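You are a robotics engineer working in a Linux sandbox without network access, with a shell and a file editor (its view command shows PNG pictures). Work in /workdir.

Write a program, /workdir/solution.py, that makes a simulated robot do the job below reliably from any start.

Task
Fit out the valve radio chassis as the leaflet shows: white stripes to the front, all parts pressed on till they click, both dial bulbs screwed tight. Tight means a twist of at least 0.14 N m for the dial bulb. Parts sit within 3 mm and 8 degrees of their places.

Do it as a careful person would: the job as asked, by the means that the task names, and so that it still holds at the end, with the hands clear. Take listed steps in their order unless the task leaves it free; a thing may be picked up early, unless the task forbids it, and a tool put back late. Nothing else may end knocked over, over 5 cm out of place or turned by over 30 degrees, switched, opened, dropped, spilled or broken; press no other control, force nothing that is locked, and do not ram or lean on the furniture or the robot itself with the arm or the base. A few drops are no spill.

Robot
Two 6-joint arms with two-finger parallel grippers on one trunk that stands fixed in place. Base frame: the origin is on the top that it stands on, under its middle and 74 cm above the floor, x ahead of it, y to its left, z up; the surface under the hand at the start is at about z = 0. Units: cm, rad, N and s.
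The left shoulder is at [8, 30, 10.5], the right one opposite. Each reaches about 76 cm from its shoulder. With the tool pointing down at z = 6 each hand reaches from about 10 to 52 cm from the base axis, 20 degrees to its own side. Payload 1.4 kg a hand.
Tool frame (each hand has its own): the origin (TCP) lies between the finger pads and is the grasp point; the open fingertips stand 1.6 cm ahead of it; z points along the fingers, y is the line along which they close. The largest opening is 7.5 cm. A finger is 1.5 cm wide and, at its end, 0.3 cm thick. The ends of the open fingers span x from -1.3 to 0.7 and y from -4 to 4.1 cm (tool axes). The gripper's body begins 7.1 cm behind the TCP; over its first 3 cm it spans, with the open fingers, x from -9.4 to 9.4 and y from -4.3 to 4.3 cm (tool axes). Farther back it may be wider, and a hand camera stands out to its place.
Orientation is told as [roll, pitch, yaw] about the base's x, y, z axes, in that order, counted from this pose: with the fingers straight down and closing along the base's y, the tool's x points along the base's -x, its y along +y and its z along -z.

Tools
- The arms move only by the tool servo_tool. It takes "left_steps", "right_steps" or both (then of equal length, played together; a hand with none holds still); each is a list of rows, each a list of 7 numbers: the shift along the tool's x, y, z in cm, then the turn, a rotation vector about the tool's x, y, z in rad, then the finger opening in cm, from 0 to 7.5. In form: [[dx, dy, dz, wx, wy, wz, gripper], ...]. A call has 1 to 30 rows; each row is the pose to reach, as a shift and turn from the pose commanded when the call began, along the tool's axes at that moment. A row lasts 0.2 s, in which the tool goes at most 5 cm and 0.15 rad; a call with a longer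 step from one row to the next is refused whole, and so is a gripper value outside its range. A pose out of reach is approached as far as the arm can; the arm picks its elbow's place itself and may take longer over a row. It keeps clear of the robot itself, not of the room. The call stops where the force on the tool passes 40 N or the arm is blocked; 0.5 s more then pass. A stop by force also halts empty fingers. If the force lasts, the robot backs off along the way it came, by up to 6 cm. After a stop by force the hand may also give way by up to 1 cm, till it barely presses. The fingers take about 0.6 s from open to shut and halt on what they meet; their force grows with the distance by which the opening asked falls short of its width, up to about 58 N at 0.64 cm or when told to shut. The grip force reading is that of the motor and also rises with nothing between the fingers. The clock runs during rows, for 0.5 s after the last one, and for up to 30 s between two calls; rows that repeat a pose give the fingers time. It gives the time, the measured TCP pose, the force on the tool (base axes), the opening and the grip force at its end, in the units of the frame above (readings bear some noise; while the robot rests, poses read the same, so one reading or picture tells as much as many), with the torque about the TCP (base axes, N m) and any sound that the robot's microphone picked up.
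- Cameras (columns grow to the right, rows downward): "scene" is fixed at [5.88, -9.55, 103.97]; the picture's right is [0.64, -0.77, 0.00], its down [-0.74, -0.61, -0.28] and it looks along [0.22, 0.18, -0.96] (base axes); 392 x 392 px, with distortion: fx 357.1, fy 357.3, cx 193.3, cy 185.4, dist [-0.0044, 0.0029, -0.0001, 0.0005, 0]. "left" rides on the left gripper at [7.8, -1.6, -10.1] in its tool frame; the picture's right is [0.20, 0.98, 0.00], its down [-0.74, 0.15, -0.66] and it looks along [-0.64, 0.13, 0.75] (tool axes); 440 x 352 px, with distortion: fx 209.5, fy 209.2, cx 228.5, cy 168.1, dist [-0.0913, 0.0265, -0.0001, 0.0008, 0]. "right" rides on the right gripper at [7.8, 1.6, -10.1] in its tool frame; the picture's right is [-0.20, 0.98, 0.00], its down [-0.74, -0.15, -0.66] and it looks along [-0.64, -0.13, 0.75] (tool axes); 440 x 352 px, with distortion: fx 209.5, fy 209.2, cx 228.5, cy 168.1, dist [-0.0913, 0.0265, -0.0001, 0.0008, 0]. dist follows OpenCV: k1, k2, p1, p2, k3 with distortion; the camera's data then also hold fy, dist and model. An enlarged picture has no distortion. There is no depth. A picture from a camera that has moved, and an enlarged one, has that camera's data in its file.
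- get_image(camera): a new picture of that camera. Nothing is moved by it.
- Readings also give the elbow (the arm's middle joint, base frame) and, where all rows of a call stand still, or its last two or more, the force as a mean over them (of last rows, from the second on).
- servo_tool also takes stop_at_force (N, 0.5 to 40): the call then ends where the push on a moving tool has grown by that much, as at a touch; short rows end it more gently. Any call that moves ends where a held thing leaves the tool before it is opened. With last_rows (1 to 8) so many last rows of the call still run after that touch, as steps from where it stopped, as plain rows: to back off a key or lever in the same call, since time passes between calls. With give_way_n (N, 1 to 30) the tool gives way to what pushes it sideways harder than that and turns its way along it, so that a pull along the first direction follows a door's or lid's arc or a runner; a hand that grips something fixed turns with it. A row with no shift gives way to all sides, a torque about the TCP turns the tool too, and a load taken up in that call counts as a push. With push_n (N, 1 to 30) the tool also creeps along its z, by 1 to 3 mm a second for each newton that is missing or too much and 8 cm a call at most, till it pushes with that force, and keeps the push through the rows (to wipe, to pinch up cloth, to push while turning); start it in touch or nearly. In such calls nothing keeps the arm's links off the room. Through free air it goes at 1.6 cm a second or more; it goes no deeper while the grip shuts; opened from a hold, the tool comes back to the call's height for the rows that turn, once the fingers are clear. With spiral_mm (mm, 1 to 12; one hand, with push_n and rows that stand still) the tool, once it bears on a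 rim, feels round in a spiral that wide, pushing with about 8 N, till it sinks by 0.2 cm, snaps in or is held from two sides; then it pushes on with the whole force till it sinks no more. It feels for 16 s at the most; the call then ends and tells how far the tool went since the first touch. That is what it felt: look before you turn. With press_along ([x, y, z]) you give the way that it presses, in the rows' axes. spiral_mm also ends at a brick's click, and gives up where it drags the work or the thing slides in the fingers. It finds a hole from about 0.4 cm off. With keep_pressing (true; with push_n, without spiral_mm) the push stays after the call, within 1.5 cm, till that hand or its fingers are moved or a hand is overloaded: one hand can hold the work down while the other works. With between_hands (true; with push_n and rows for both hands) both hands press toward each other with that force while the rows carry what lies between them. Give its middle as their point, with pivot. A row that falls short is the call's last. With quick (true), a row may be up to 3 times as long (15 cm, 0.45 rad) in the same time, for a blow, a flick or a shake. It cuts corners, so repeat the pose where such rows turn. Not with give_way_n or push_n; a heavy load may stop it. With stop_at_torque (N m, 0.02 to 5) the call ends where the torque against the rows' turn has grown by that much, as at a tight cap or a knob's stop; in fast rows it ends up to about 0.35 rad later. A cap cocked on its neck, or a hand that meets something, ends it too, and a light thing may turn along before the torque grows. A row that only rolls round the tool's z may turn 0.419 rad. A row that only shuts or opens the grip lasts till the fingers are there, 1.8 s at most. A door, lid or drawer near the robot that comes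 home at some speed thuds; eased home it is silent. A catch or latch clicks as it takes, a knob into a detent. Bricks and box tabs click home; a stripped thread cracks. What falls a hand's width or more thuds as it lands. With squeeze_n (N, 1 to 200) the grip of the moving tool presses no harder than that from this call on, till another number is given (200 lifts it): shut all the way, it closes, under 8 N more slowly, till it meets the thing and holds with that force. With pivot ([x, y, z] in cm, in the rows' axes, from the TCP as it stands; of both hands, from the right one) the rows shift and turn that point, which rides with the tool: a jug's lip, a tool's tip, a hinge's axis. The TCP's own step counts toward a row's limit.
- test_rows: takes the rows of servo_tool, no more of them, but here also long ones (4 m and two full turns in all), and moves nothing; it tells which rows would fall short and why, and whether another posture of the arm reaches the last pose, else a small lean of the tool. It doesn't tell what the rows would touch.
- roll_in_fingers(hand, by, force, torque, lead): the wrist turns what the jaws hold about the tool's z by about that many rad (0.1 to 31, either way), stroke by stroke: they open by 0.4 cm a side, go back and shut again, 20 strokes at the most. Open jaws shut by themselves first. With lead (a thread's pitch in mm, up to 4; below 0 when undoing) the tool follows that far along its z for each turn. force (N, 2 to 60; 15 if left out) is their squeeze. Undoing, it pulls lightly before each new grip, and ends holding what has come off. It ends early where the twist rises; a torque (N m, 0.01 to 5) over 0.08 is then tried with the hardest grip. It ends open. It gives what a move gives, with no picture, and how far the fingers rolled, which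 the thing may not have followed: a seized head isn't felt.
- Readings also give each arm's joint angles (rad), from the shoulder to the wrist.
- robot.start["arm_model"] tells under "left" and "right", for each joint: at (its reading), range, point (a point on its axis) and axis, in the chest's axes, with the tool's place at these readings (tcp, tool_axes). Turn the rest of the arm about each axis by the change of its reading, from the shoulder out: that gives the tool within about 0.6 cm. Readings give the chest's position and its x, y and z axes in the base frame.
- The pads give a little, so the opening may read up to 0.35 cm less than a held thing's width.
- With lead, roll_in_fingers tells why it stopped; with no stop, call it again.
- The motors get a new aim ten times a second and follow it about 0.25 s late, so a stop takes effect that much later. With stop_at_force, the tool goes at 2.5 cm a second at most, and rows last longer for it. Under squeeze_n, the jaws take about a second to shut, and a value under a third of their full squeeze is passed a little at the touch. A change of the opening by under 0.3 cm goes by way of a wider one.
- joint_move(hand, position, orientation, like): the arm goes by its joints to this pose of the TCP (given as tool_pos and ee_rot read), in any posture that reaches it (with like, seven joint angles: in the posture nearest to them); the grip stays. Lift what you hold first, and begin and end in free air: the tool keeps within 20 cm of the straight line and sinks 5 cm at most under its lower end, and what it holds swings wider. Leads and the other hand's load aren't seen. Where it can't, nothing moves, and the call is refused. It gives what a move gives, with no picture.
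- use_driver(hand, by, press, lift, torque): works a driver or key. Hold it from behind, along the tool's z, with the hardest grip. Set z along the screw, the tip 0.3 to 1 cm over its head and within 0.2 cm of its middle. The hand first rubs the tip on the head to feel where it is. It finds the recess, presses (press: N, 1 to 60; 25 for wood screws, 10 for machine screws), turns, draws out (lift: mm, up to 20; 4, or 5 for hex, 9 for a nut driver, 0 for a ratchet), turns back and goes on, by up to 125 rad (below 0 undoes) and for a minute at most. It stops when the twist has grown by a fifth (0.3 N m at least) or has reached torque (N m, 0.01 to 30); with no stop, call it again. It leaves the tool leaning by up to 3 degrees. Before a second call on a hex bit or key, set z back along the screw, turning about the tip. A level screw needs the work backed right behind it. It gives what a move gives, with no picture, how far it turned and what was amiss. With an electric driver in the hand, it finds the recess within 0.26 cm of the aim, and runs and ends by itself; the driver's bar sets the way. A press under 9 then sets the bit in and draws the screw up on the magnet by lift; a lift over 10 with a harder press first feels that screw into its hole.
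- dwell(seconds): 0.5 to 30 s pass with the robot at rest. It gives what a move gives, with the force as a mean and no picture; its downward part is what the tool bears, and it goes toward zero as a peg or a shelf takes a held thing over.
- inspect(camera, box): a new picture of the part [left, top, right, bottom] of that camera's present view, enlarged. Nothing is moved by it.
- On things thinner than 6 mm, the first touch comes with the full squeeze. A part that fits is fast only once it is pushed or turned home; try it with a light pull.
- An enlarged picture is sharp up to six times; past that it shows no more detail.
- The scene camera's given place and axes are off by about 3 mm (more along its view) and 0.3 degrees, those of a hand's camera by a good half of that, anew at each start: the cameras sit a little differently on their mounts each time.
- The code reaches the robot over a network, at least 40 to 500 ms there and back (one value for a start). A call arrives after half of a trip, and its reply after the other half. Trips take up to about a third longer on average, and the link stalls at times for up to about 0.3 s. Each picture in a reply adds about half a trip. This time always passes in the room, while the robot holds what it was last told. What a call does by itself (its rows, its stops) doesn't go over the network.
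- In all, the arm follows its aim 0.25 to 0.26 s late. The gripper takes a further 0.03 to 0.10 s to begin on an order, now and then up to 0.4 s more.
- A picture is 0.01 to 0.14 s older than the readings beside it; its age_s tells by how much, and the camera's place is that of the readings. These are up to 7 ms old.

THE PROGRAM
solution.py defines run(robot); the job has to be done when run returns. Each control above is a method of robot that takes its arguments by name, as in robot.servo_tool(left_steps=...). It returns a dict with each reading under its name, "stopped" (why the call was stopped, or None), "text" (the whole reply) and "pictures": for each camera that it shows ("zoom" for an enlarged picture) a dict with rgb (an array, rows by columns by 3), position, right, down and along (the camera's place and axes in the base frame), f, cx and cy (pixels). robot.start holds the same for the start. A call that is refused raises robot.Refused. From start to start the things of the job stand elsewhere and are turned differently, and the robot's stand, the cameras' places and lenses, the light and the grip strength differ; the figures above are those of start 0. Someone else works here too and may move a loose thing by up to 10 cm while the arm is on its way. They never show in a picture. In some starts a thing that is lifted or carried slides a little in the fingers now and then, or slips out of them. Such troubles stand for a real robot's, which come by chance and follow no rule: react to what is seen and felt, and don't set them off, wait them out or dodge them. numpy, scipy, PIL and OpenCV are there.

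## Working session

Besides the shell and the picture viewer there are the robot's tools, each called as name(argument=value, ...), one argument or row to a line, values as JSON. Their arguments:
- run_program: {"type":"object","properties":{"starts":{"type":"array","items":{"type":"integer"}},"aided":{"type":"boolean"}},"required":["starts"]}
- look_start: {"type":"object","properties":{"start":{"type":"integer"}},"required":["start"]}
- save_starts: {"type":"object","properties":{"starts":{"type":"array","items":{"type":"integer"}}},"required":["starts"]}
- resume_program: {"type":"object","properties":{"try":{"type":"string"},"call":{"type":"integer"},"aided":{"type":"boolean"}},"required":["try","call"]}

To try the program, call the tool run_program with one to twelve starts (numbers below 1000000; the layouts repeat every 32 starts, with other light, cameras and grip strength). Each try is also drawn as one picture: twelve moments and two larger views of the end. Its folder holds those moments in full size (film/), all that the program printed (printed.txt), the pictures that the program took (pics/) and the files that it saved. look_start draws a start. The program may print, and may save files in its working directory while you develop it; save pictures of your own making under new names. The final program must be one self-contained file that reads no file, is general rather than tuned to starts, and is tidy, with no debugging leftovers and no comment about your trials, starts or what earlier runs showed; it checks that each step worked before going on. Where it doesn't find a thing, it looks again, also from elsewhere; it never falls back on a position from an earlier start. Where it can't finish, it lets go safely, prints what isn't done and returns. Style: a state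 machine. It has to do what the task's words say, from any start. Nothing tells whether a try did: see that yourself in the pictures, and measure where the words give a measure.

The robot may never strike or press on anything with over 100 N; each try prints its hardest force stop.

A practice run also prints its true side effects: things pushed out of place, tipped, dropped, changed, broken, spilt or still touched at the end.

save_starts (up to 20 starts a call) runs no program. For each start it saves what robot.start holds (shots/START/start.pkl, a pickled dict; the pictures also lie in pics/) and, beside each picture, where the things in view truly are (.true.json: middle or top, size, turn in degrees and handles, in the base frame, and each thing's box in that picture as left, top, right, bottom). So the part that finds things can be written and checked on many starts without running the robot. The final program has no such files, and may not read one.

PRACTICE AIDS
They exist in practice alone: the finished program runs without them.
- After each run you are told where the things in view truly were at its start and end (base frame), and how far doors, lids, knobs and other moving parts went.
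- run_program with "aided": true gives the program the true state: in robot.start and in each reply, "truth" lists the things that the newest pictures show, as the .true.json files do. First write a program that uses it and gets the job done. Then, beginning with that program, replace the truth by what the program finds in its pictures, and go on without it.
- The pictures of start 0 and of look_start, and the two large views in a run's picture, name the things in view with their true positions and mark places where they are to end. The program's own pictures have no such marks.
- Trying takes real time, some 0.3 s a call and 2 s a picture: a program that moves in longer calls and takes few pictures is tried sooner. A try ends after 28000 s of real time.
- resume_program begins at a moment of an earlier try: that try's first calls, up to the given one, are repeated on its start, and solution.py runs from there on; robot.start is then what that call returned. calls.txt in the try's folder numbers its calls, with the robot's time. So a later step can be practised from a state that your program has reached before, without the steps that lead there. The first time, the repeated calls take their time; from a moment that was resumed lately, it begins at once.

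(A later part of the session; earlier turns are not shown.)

run_program(
  starts=[3,4,5,8,9,10,13,14,15,16,17,18],
  aided=true,
)

```text
start 3: the program ran to its end; ended at 133 s after 47 calls; force stops 0; side effects: none; picture: runs/013_start3/film.png
truly, at the start (base frame, cm): valve radio chassis middle [28.5, 12.2, 4.4], turned -92.0 degrees; red valve middle [28.4, 41.0, 5.8], turned -70.0 degrees; red valve middle [28.4, 34.0, 5.8], turned -115.0 degrees; gold valve middle [34.8, 41.0, 5.8], turned -105.0 degrees; clear glass valve middle [34.8, 34.0, 6.2], turned -60.0 degrees; black valve middle [41.2, 41.0, 6.0], turned -120.0 degrees; green coil middle [47.6, -10.0, 3.6], turned -65.0 degrees; yellow coil middle [13.5, -2.8, 3.1], turned 95.0 degrees; purple coil middle [57.7, -16.5, 3.1], turned -90.0 degrees; screening can middle [47.6, 41.0, 5.6], turned -90.0 degrees; screening can middle [22.0, 41.0, 5.6], turned -90.0 degrees; screening can middle [45.0, 33.2, 5.6], turned -11.0 degrees; blue capacitor middle [46.1, 10.8, 1.5], turned 155.0 degrees; blue capacitor middle [57.5, 40.5, 1.5], turned -175.0 degrees; dial bulb middle [28.4, -10.0, 2.7], turned -90.0 degrees; dial bulb middle [28.4, -17.0, 2.7], turned -90.0 degrees
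truly, at the end (base frame, cm): valve radio chassis middle [28.5, 12.2, 4.4], turned -92.0 degrees; red valve middle [28.4, 41.0, 5.8], turned -70.0 degrees; red valve middle [28.4, 34.0, 5.8], turned -115.0 degrees; gold valve middle [34.8, 41.0, 5.8], turned -105.0 degrees; clear glass valve middle [34.8, 34.0, 6.2], turned -60.0 degrees; black valve middle [41.2, 41.0, 6.0], turned -120.0 degrees; green coil middle [47.6, -10.0, 3.6], turned -65.0 degrees; yellow coil middle [13.5, -2.8, 3.1], turned 95.0 degrees; purple coil middle [57.7, -16.5, 3.1], turned -90.0 degrees; screening can middle [47.6, 41.0, 5.6], turned -90.0 degrees; screening can middle [22.0, 41.0, 5.6], turned -90.0 degrees; screening can middle [45.0, 33.2, 5.6], turned -11.0 degrees; blue capacitor middle [46.1, 10.8, 1.5], turned 155.0 degrees; blue capacitor middle [57.5, 40.5, 1.5], turned -175.0 degrees; dial bulb middle [28.4, -10.0, 2.7], turned -90.0 degrees; dial bulb middle [28.4, -17.0, 2.7], turned -90.0 degrees

start 4: the program ran to its end; ended at 158 s after 51 calls; force stops 0; side effects: none; picture: runs/013_start4/film.png
truly, at the start (base frame, cm): valve radio chassis middle [25.0, 7.0, 4.4], turned -90.0 degrees; red valve middle [23.4, 36.0, 5.8], turned -70.0 degrees; red valve middle [23.4, 29.0, 5.8], turned -115.0 degrees; gold valve middle [29.8, 36.0, 5.8], turned -105.0 degrees; clear glass valve middle [29.8, 29.0, 6.2], turned -56.0 degrees; black valve middle [36.2, 36.0, 6.0], turned -120.0 degrees; green coil middle [40.7, 8.1, 3.1], turned -164.0 degrees; yellow coil middle [50.3, -20.0, 3.1], turned -67.0 degrees; purple coil middle [42.9, -2.0, 3.1], turned 20.0 degrees; screening can middle [42.6, 36.0, 5.6], turned -90.0 degrees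; screening can middle [17.0, 36.0, 5.6], turned -90.0 degrees; screening can middle [17.0, 29.0, 5.6], turned -90.0 degrees; blue capacitor middle [0.7, 13.4, 1.5], turned 146.0 degrees; blue capacitor middle [51.9, 35.6, 1.5], turned -105.0 degrees; dial bulb middle [23.2, -15.4, 2.7], turned -92.0 degrees; dial bulb middle [22.9, -22.4, 2.7], turned -92.0 degrees
truly, at the end (base frame, cm): valve radio chassis middle [25.0, 7.0, 4.4], turned -90.0 degrees; red valve middle [23.4, 36.0, 5.8], turned -70.0 degrees; red valve middle [23.4, 29.0, 5.8], turned -115.0 degrees; gold valve middle [29.8, 36.0, 5.8], turned -105.0 degrees; clear glass valve middle [29.8, 29.0, 6.2], turned -56.0 degrees; black valve middle [36.2, 36.0, 6.0], turned -120.0 degrees; green coil middle [40.7, 8.1, 3.1], turned -164.0 degrees; yellow coil middle [50.3, -20.0, 3.1], turned -67.0 degrees; purple coil middle [42.9, -2.0, 3.1], turned 20.0 degrees; screening can middle [42.6, 36.0, 5.6], turned -90.0 degrees; screening can middle [17.0, 36.0, 5.6], turned -90.0 degrees; screening can middle [17.0, 29.0, 5.6], turned -90.0 degrees; blue capacitor middle [0.7, 13.4, 1.5], turned 146.0 degrees; blue capacitor middle [51.9, 35.6, 1.5], turned -105.0 degrees; dial bulb middle [22.9, -22.4, 2.7], turned -92.0 degrees; brown fluted knob middle [32.7, -17.0, 3.0], turned 177.0 degrees

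start 5: the program ran to its end; ended at 147 s after 49 calls; force stops 0; side effects: none; picture: runs/013_start5/film.png
truly, at the start (base frame, cm): valve radio chassis middle [30.0, 12.0, 4.4], turned -90.0 degrees; red valve middle [27.0, 40.7, 5.8], turned -71.0 degrees; red valve middle [26.9, 33.7, 5.8], turned -116.0 degrees; gold valve middle [33.4, 40.7, 5.8], turned -106.0 degrees; clear glass valve middle [33.3, 33.7, 6.2], turned -61.0 degrees; black valve middle [39.8, 40.6, 6.0], turned -121.0 degrees; green coil middle [45.1, -3.3, 3.1], turned 108.0 degrees; yellow coil middle [61.1, -17.1, 3.1], turned 55.0 degrees; purple coil middle [47.4, 5.5, 3.1], turned 80.0 degrees; screening can middle [46.2, 40.5, 5.6], turned -91.0 degrees; screening can middle [20.6, 40.8, 5.6], turned -91.0 degrees; screening can middle [20.5, 33.8, 5.6], turned -91.0 degrees; blue capacitor middle [55.0, 37.6, 1.5], turned -141.0 degrees; blue capacitor middle [46.8, 13.8, 1.5], turned -123.0 degrees; dial bulb middle [26.4, -11.6, 2.7], turned -85.0 degrees; dial bulb middle [27.0, -18.6, 2.7], turned -85.0 degrees
truly, at the end (base frame, cm): valve radio chassis middle [30.0, 12.0, 4.4], turned -90.0 degrees; red valve middle [27.0, 40.7, 5.8], turned -71.0 degrees; red valve middle [26.9, 33.7, 5.8], turned -116.0 degrees; gold valve middle [33.4, 40.7, 5.8], turned -106.0 degrees; clear glass valve middle [33.3, 33.7, 6.2], turned -61.0 degrees; black valve middle [39.8, 40.6, 6.0], turned -121.0 degrees; green coil middle [45.1, -3.3, 3.1], turned 108.0 degrees; yellow coil middle [61.1, -17.1, 3.1], turned 55.0 degrees; purple coil middle [47.4, 5.5, 3.1], turned 80.0 degrees; screening can middle [46.2, 40.5, 5.6], turned -91.0 degrees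; screening can middle [20.6, 40.8, 5.6], turned -91.0 degrees; screening can middle [20.5, 33.8, 5.6], turned -91.0 degrees; blue capacitor middle [55.0, 37.6, 1.5], turned -141.0 degrees; blue capacitor middle [46.8, 13.8, 1.5], turned -123.0 degrees; dial bulb middle [26.4, -11.6, 2.7], turned -85.0 degrees; dial bulb middle [27.0, -18.6, 2.7], turned -85.0 degrees

start 8: the program ran to its end; ended at 143 s after 48 calls; force stops 0; side effects: none; picture: runs/013_start8/film.png
truly, at the start (base frame, cm): valve radio chassis middle [28.8, 16.6, 4.4], turned -87.0 degrees; red valve middle [25.7, 46.5, 5.8], turned -73.0 degrees; red valve middle [25.4, 39.5, 5.8], turned -118.0 degrees; gold valve middle [32.1, 46.2, 5.8], turned -108.0 degrees; clear glass valve middle [31.8, 39.2, 6.2], turned -63.0 degrees; black valve middle [38.5, 45.9, 6.0], turned -123.0 degrees; green coil middle [55.7, -8.9, 3.1], turned -21.0 degrees; yellow coil middle [47.4, 9.9, 3.1], turned -35.0 degrees; purple coil middle [46.9, 3.9, 3.1], turned -139.0 degrees; screening can middle [44.9, 45.5, 5.6], turned -93.0 degrees; screening can middle [19.4, 46.8, 5.6], turned -93.0 degrees; screening can middle [19.0, 39.8, 5.6], turned -93.0 degrees; blue capacitor middle [47.4, 19.1, 1.5], turned 172.0 degrees; blue capacitor middle [55.7, 44.4, 1.5], turned -36.0 degrees; dial bulb middle [28.4, -5.0, 2.7], turned -90.0 degrees; dial bulb middle [28.4, -12.0, 2.7], turned -90.0 degrees
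truly, at the end (base frame, cm): valve radio chassis middle [28.8, 16.6, 4.4], turned -87.0 degrees; red valve middle [25.7, 46.5, 5.8], turned -73.0 degrees; red valve middle [25.4, 39.5, 5.8], turned -118.0 degrees; gold valve middle [32.1, 46.2, 5.8], turned -108.0 degrees; clear glass valve middle [31.8, 39.2, 6.2], turned -63.0 degrees; black valve middle [38.5, 45.9, 6.0], turned -123.0 degrees; green coil middle [55.7, -8.9, 3.1], turned -21.0 degrees; yellow coil middle [47.4, 9.9, 3.1], turned -35.0 degrees; purple coil middle [46.9, 3.9, 3.1], turned -139.0 degrees; screening can middle [44.9, 45.5, 5.6], turned -93.0 degrees; screening can middle [19.4, 46.8, 5.6], turned -93.0 degrees; screening can middle [19.0, 39.8, 5.6], turned -93.0 degrees; blue capacitor middle [47.4, 19.1, 1.5], turned 172.0 degrees; blue capacitor middle [55.7, 44.4, 1.5], turned -36.0 degrees; dial bulb middle [28.4, -5.0, 2.7], turned -90.0 degrees; dial bulb middle [28.4, -12.0, 2.7], turned -90.0 degrees

start 9: the program ran to its end; ended at 145 s after 51 calls; force stops 0; side effects: none; picture: runs/013_start9/film.png
truly, at the start (base frame, cm): valve radio chassis middle [30.0, 12.0, 4.4], turned -90.0 degrees; red valve middle [25.0, 42.0, 5.8], turned -70.0 degrees; red valve middle [24.9, 35.0, 5.8], turned -115.0 degrees; gold valve middle [31.4, 41.9, 5.8], turned -105.0 degrees; clear glass valve middle [31.3, 34.9, 6.2], turned -60.0 degrees; black valve middle [37.8, 41.9, 6.0], turned -120.0 degrees; green coil middle [48.7, 9.8, 3.1], turned -148.0 degrees; yellow coil middle [48.4, -1.1, 3.1], turned -173.0 degrees; purple coil middle [59.7, -15.3, 3.1], turned -86.0 degrees; screening can middle [44.2, 41.9, 5.6], turned -90.0 degrees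; screening can middle [18.6, 42.0, 5.6], turned -90.0 degrees; screening can middle [18.5, 35.0, 5.6], turned -90.0 degrees; blue capacitor middle [5.1, 14.9, 1.5], turned 112.0 degrees; blue capacitor middle [48.0, 20.1, 1.5], turned 120.0 degrees; dial bulb middle [28.4, -10.0, 2.7], turned -90.0 degrees; dial bulb middle [28.4, -17.0, 2.7], turned -90.0 degrees
truly, at the end (base frame, cm): valve radio chassis middle [30.0, 12.0, 4.4], turned -90.0 degrees; red valve middle [25.0, 42.0, 5.8], turned -70.0 degrees; red valve middle [24.9, 35.0, 5.8], turned -115.0 degrees; gold valve middle [31.4, 41.9, 5.8], turned -105.0 degrees; clear glass valve middle [31.3, 34.9, 6.2], turned -60.0 degrees; black valve middle [37.8, 41.9, 6.0], turned -120.0 degrees; green coil middle [48.7, 9.8, 3.1], turned -148.0 degrees; yellow coil middle [48.4, -1.1, 3.1], turned -173.0 degrees; purple coil middle [59.7, -15.3, 3.1], turned -86.0 degrees; screening can middle [44.2, 41.9, 5.6], turned -90.0 degrees; screening can middle [18.6, 42.0, 5.6], turned -90.0 degrees; screening can middle [18.5, 35.0, 5.6], turned -90.0 degrees; blue capacitor middle [5.1, 14.9, 1.5], turned 112.0 degrees; blue capacitor middle [48.0, 20.1, 1.5], turned 120.0 degrees; dial bulb middle [28.4, -10.0, 2.7], turned -90.0 degrees; dial bulb middle [28.4, -17.0, 2.7], turned -90.0 degrees

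start 10: the program ran to its end; ended at 135 s after 46 calls; force stops 0; side effects: none; picture: runs/013_start10/film.png
truly, at the start (base frame, cm): valve radio chassis middle [30.9, 32.4, 4.4], turned -92.0 degrees; red valve middle [28.6, 61.4, 5.8], turned -69.0 degrees; red valve middle [28.8, 54.4, 5.8], turned -114.0 degrees; gold valve middle [35.0, 61.5, 5.8], turned -104.0 degrees; clear glass valve middle [35.2, 54.5, 6.2], turned -59.0 degrees; black valve middle [41.4, 61.7, 6.0], turned -119.0 degrees; green coil middle [58.7, 5.7, 3.1], turned -54.0 degrees; yellow coil middle [47.7, 33.5, 3.1], turned 83.0 degrees; purple coil middle [13.0, 14.1, 3.1], turned -136.0 degrees; screening can middle [47.8, 61.8, 5.6], turned -89.0 degrees; screening can middle [22.2, 61.2, 5.6], turned -89.0 degrees; screening can middle [22.4, 54.3, 5.6], turned -89.0 degrees; blue capacitor middle [9.9, 50.2, 1.5], turned 66.0 degrees; blue capacitor middle [47.8, 45.0, 1.5], turned -160.0 degrees; dial bulb middle [28.4, 10.0, 2.7], turned -90.0 degrees; brown fluted knob middle [35.9, 7.3, 3.0], turned -56.0 degrees
truly, at the end (base frame, cm): valve radio chassis middle [30.9, 32.4, 4.4], turned -92.0 degrees; red valve middle [28.6, 61.4, 5.8], turned -69.0 degrees; red valve middle [28.8, 54.4, 5.8], turned -114.0 degrees; gold valve middle [35.0, 61.5, 5.8], turned -104.0 degrees; clear glass valve middle [35.2, 54.5, 6.2], turned -59.0 degrees; black valve middle [41.4, 61.7, 6.0], turned -119.0 degrees; green coil middle [58.7, 5.7, 3.1], turned -54.0 degrees; yellow coil middle [47.7, 33.5, 3.1], turned 83.0 degrees; purple coil middle [13.0, 14.1, 3.1], turned -136.0 degrees; screening can middle [47.8, 61.8, 5.6], turned -89.0 degrees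; screening can middle [22.2, 61.2, 5.6], turned -89.0 degrees; screening can middle [22.4, 54.3, 5.6], turned -89.0 degrees; blue capacitor middle [9.9, 50.2, 1.5], turned 66.0 degrees; blue capacitor middle [47.8, 45.0, 1.5], turned -160.0 degrees; dial bulb middle [28.4, 3.0, 2.7], turned -90.0 degrees; brown fluted knob middle [22.7, 6.2, 3.0], turned 26.0 degrees

start 13: the program ran to its end; ended at 136 s after 50 calls; force stops 0; side effects: none; picture: runs/013_start13/film.png
truly, at the start (base frame, cm): valve radio chassis middle [30.2, 12.0, 4.4], turned -91.0 degrees; red valve middle [29.4, 41.4, 5.8], turned -73.0 degrees; red valve middle [29.1, 34.4, 5.8], turned -118.0 degrees; gold valve middle [35.8, 41.1, 5.8], turned -108.0 degrees; clear glass valve middle [35.4, 34.1, 6.2], turned -63.0 degrees; black valve middle [42.2, 40.8, 6.0], turned -123.0 degrees; green coil middle [46.5, -2.6, 3.1], turned -61.0 degrees; yellow coil middle [47.4, 5.4, 3.1], turned -75.0 degrees; purple coil middle [65.5, -15.9, 3.1], turned -154.0 degrees; screening can middle [48.6, 40.5, 5.6], turned -93.0 degrees; screening can middle [23.0, 41.7, 5.6], turned -93.0 degrees; screening can middle [22.7, 34.7, 5.6], turned -93.0 degrees; blue capacitor middle [8.2, 13.6, 1.5], turned 112.0 degrees; blue capacitor middle [48.6, 15.5, 1.5], turned -96.0 degrees; dial bulb middle [28.4, -10.0, 2.7], turned -90.0 degrees; dial bulb middle [28.4, -17.0, 2.7], turned -90.0 degrees
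truly, at the end (base frame, cm): valve radio chassis middle [30.2, 12.0, 4.4], turned -91.0 degrees; red valve middle [29.4, 41.4, 5.8], turned -73.0 degrees; red valve middle [29.1, 34.4, 5.8], turned -118.0 degrees; gold valve middle [35.8, 41.1, 5.8], turned -108.0 degrees; clear glass valve middle [35.4, 34.1, 6.2], turned -63.0 degrees; black valve middle [42.2, 40.8, 6.0], turned -123.0 degrees; green coil middle [46.5, -2.6, 3.1], turned -61.0 degrees; yellow coil middle [47.4, 5.4, 3.1], turned -75.0 degrees; purple coil middle [65.5, -15.9, 3.1], turned -154.0 degrees; screening can middle [48.6, 40.5, 5.6], turned -93.0 degrees; screening can middle [23.0, 41.7, 5.6], turned -93.0 degrees; screening can middle [22.7, 34.7, 5.6], turned -93.0 degrees; blue capacitor middle [8.2, 13.6, 1.5], turned 112.0 degrees; blue capacitor middle [48.6, 15.5, 1.5], turned -96.0 degrees; dial bulb middle [28.4, -10.0, 2.7], turned -90.0 degrees; dial bulb middle [28.4, -17.0, 2.7], turned -90.0 degrees

start 14: the program ran to its end; ended at 131 s after 46 calls; force stops 0; side effects: none; picture: runs/013_start14/film.png
truly, at the start (base frame, cm): valve radio chassis middle [27.2, 41.7, 4.4], turned -90.0 degrees; red valve middle [25.0, 71.7, 5.8], turned -74.0 degrees; red valve middle [24.5, 64.7, 5.8], turned -119.0 degrees; gold valve middle [31.4, 71.3, 5.8], turned -109.0 degrees; clear glass valve middle [30.9, 64.3, 6.2], turned -64.0 degrees; black valve middle [37.8, 70.9, 6.0], turned -124.0 degrees; green coil middle [45.6, 34.4, 3.1], turned 168.0 degrees; yellow coil middle [52.5, 6.2, 3.1], turned 80.0 degrees; purple coil middle [59.1, 13.5, 3.1], turned 161.0 degrees; screening can middle [44.2, 70.5, 5.6], turned -94.0 degrees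; screening can middle [18.6, 72.1, 5.6], turned -94.0 degrees; screening can middle [18.2, 65.1, 5.6], turned -94.0 degrees; blue capacitor middle [8.2, 48.3, 1.5], turned 30.0 degrees; blue capacitor middle [56.9, 69.6, 1.5], turned 46.0 degrees; brown fluted knob middle [20.7, 18.2, 3.0], turned 83.0 degrees; brown fluted knob middle [33.8, 12.5, 3.0], turned -161.0 degrees
truly, at the end (base frame, cm): valve radio chassis middle [27.2, 41.7, 4.4], turned -90.0 degrees; red valve middle [25.0, 71.7, 5.8], turned -74.0 degrees; red valve middle [24.5, 64.7, 5.8], turned -119.0 degrees; gold valve middle [31.4, 71.3, 5.8], turned -109.0 degrees; clear glass valve middle [30.9, 64.3, 6.2], turned -64.0 degrees; black valve middle [37.8, 70.9, 6.0], turned -124.0 degrees; green coil middle [45.6, 34.4, 3.1], turned 168.0 degrees; yellow coil middle [52.5, 6.2, 3.1], turned 80.0 degrees; purple coil middle [59.1, 13.5, 3.1], turned 161.0 degrees; screening can middle [44.2, 70.5, 5.6], turned -94.0 degrees; screening can middle [18.6, 72.1, 5.6], turned -94.0 degrees; screening can middle [18.2, 65.1, 5.6], turned -94.0 degrees; blue capacitor middle [56.9, 69.6, 1.5], turned 46.0 degrees; dial bulb middle [28.4, 20.0, 2.7], turned -90.0 degrees; dial bulb middle [28.4, 13.0, 2.7], turned -90.0 degrees; brown fluted knob middle [20.7, 18.2, 3.0], turned 83.0 degrees

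start 15: the program ran to its end; ended at 147 s after 51 calls; force stops 0; side effects: none; picture: runs/013_start15/film.png
truly, at the start (base frame, cm): valve radio chassis middle [23.3, 17.4, 4.4], turned -89.0 degrees; red valve middle [23.4, 46.0, 5.8], turned -70.0 degrees; red valve middle [23.4, 39.0, 5.8], turned -115.0 degrees; gold valve middle [29.8, 46.0, 5.8], turned -105.0 degrees; clear glass valve middle [29.8, 39.0, 6.2], turned -60.0 degrees; black valve middle [36.2, 46.0, 6.0], turned -120.0 degrees; green coil middle [4.6, -7.7, 3.1], turned -126.0 degrees; yellow coil middle [38.5, 3.0, 3.1], turned 120.0 degrees; purple coil middle [41.3, 17.3, 3.1], turned -138.0 degrees; screening can middle [42.6, 46.0, 5.6], turned -90.0 degrees; screening can middle [17.0, 46.0, 5.6], turned -90.0 degrees; screening can middle [17.0, 39.0, 5.6], turned -90.0 degrees; blue capacitor middle [5.9, 48.4, 1.5], turned -94.0 degrees; blue capacitor middle [41.9, 27.9, 1.5], turned 124.0 degrees; dial bulb middle [23.4, -5.0, 2.7], turned -90.0 degrees; dial bulb middle [23.4, -12.0, 2.7], turned -90.0 degrees
truly, at the end (base frame, cm): valve radio chassis middle [23.3, 17.4, 4.4], turned -89.0 degrees; red valve middle [23.4, 46.0, 5.8], turned -70.0 degrees; red valve middle [23.4, 39.0, 5.8], turned -115.0 degrees; gold valve middle [29.8, 46.0, 5.8], turned -105.0 degrees; clear glass valve middle [29.8, 39.0, 6.2], turned -60.0 degrees; black valve middle [36.2, 46.0, 6.0], turned -120.0 degrees; green coil middle [4.6, -7.7, 3.1], turned -126.0 degrees; yellow coil middle [38.5, 3.0, 3.1], turned 120.0 degrees; purple coil middle [41.3, 17.3, 3.1], turned -138.0 degrees; screening can middle [42.6, 46.0, 5.6], turned -90.0 degrees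; screening can middle [17.0, 46.0, 5.6], turned -90.0 degrees; screening can middle [17.0, 39.0, 5.6], turned -90.0 degrees; blue capacitor middle [5.9, 48.4, 1.5], turned -94.0 degrees; blue capacitor middle [41.9, 27.9, 1.5], turned 124.0 degrees; dial bulb middle [23.4, -5.0, 2.7], turned -90.0 degrees; dial bulb middle [23.4, -12.0, 2.7], turned -90.0 degrees

start 16: the program ran to its end; ended at 151 s after 51 calls; force stops 0; side effects: none; picture: runs/013_start16/film.png
truly, at the start (base frame, cm): valve radio chassis middle [25.4, 12.4, 4.4], turned -92.0 degrees; red valve middle [28.4, 41.0, 5.8], turned -70.0 degrees; red valve middle [28.4, 34.0, 5.8], turned -115.0 degrees; gold valve middle [34.8, 41.0, 5.8], turned -105.0 degrees; clear glass valve middle [34.8, 34.0, 6.2], turned -60.0 degrees; black valve middle [41.2, 41.0, 6.0], turned -120.0 degrees; green coil middle [46.2, -0.5, 3.1], turned 42.0 degrees; yellow coil middle [13.2, -13.2, 3.1], turned 116.0 degrees; purple coil middle [48.5, 13.9, 3.1], turned -77.0 degrees; screening can middle [47.6, 41.0, 5.6], turned -90.0 degrees; screening can middle [22.0, 41.0, 5.6], turned -90.0 degrees; screening can middle [22.0, 34.0, 5.6], turned -90.0 degrees; blue capacitor middle [46.6, 25.3, 1.5], turned 91.0 degrees; blue capacitor middle [59.4, 39.3, 1.5], turned 65.0 degrees; dial bulb middle [29.2, -9.8, 2.7], turned -91.0 degrees; dial bulb middle [29.1, -16.8, 2.7], turned -91.0 degrees
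truly, at the end (base frame, cm): valve radio chassis middle [25.4, 12.4, 4.4], turned -92.0 degrees; red valve middle [28.4, 41.0, 5.8], turned -70.0 degrees; red valve middle [28.4, 34.0, 5.8], turned -115.0 degrees; gold valve middle [34.8, 41.0, 5.8], turned -105.0 degrees; clear glass valve middle [34.8, 34.0, 6.2], turned -60.0 degrees; black valve middle [41.2, 41.0, 6.0], turned -120.0 degrees; yellow coil middle [13.2, -13.2, 3.1], turned 116.0 degrees; purple coil middle [48.5, 13.9, 3.1], turned -77.0 degrees; screening can middle [47.6, 41.0, 5.6], turned -90.0 degrees; screening can middle [22.0, 41.0, 5.6], turned -90.0 degrees; screening can middle [22.0, 34.0, 5.6], turned -90.0 degrees; blue capacitor middle [46.6, 25.3, 1.5], turned 91.0 degrees; blue capacitor middle [59.4, 39.3, 1.5], turned 65.0 degrees; dial bulb middle [29.2, -9.8, 2.7], turned -91.0 degrees; dial bulb middle [29.1, -16.8, 2.7], turned -91.0 degrees; brown fluted knob middle [22.8, -9.7, 3.0], turned -91.0 degrees

start 17: the program ran to its end; ended at 130 s after 48 calls; force stops 0; side effects: none; picture: runs/013_start17/film.png
truly, at the start (base frame, cm): valve radio chassis middle [25.7, 21.6, 4.4], turned -88.0 degrees; red valve middle [24.4, 51.5, 5.8], turned -71.0 degrees; red valve middle [24.3, 44.5, 5.8], turned -116.0 degrees; gold valve middle [30.8, 51.3, 5.8], turned -106.0 degrees; clear glass valve middle [30.7, 44.3, 6.2], turned -61.0 degrees; black valve middle [37.2, 51.2, 6.0], turned -121.0 degrees; green coil middle [39.8, -12.3, 3.1], turned -81.0 degrees; yellow coil middle [47.1, 8.1, 3.1], turned -173.0 degrees; purple coil middle [46.0, 19.0, 3.1], turned 3.0 degrees; screening can middle [43.6, 51.1, 5.6], turned -91.0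 degrees; screening can middle [18.0, 51.6, 5.6], turned -91.0 degrees; screening can middle [17.9, 44.6, 5.6], turned -91.0 degrees; blue capacitor middle [43.1, 30.9, 1.5], turned -4.0 degrees; blue capacitor middle [55.2, 49.8, 1.5], turned -22.0 degrees; dial bulb middle [28.4, 0.0, 2.7], turned -90.0 degrees; dial bulb middle [28.4, -7.0, 2.7], turned -90.0 degrees
truly, at the end (base frame, cm): valve radio chassis middle [25.7, 21.6, 4.4], turned -88.0 degrees; red valve middle [24.4, 51.5, 5.8], turned -71.0 degrees; gold valve middle [30.8, 51.3, 5.8], turned -106.0 degrees; black valve middle [37.2, 51.2, 6.0], turned -121.0 degrees; green coil middle [39.8, -12.3, 3.1], turned -81.0 degrees; yellow coil middle [47.1, 8.1, 3.1], turned -173.0 degrees; purple coil middle [46.0, 19.0, 3.1], turned 3.0 degrees; screening can middle [43.6, 51.1, 5.6], turned -91.0 degrees; screening can middle [18.0, 51.6, 5.6], turned -91.0 degrees; screening can middle [17.9, 44.6, 5.6], turned -91.0 degrees; blue capacitor middle [43.1, 30.9, 1.5], turned -4.0 degrees; blue capacitor middle [55.2, 49.8, 1.5], turned -22.0 degrees; dial bulb middle [28.4, 0.0, 2.7], turned -90.0 degrees; dial bulb middle [28.4, -7.0, 2.7], turned -90.0 degrees; brown fluted knob middle [22.0, 0.0, 3.0], turned -90.0 degrees; brown fluted knob middle [44.7, -5.4, 3.0], turned -176.0 degrees

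start 18: the program ran to its end; ended at 125 s after 46 calls; force stops 0; side effects: none; picture: runs/013_start18/film.png
truly, at the start (base frame, cm): valve radio chassis middle [24.2, 36.5, 4.4], turned -91.0 degrees; red valve middle [23.4, 66.0, 5.8], turned -70.0 degrees; red valve middle [23.4, 59.0, 5.8], turned -115.0 degrees; gold valve middle [29.8, 66.0, 5.8], turned -105.0 degrees; clear glass valve middle [29.8, 59.0, 6.2], turned -60.0 degrees; black valve middle [36.2, 66.0, 6.0], turned -120.0 degrees; green coil middle [44.6, 33.7, 3.1], turned -48.0 degrees; yellow coil middle [52.9, 6.6, 3.1], turned -69.0 degrees; purple coil middle [41.4, 26.7, 3.1], turned 9.0 degrees; screening can middle [42.6, 66.0, 5.6], turned -90.0 degrees; screening can middle [17.0, 66.0, 5.6], turned -90.0 degrees; screening can middle [17.0, 59.0, 5.6], turned -90.0 degrees; blue capacitor middle [7.4, 58.1, 1.5], turned -1.0 degrees; blue capacitor middle [41.7, 45.0, 1.5], turned 138.0 degrees; brown fluted knob middle [18.4, 10.4, 3.0], turned -101.0 degrees; brown fluted knob middle [32.6, 12.5, 3.0], turned 140.0 degrees
truly, at the end (base frame, cm): valve radio chassis middle [24.2, 36.5, 4.4], turned -91.0 degrees; red valve middle [23.4, 66.0, 5.8], turned -70.0 degrees; red valve middle [23.4, 59.0, 5.8], turned -115.0 degrees; gold valve middle [29.8, 66.0, 5.8], turned -105.0 degrees; clear glass valve middle [29.8, 59.0, 6.2], turned -60.0 degrees; black valve middle [36.2, 66.0, 6.0], turned -120.0 degrees; green coil middle [44.6, 33.7, 3.1], turned -48.0 degrees; yellow coil middle [52.9, 6.6, 3.1], turned -69.0 degrees; purple coil middle [41.4, 26.7, 3.1], turned 9.0 degrees; screening can middle [42.6, 66.0, 5.6], turned -90.0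 degrees; screening can middle [17.0, 66.0, 5.6], turned -90.0 degrees; screening can middle [17.0, 59.0, 5.6], turned -90.0 degrees; blue capacitor middle [7.4, 58.1, 1.5], turned -1.0 degrees; blue capacitor middle [41.7, 45.0, 1.5], turned 138.0 degrees; brown fluted knob middle [32.6, 12.5, 3.0], turned 140.0 degrees; black fluted knob middle [36.5, 7.1, 3.0], turned -92.0 degrees
```

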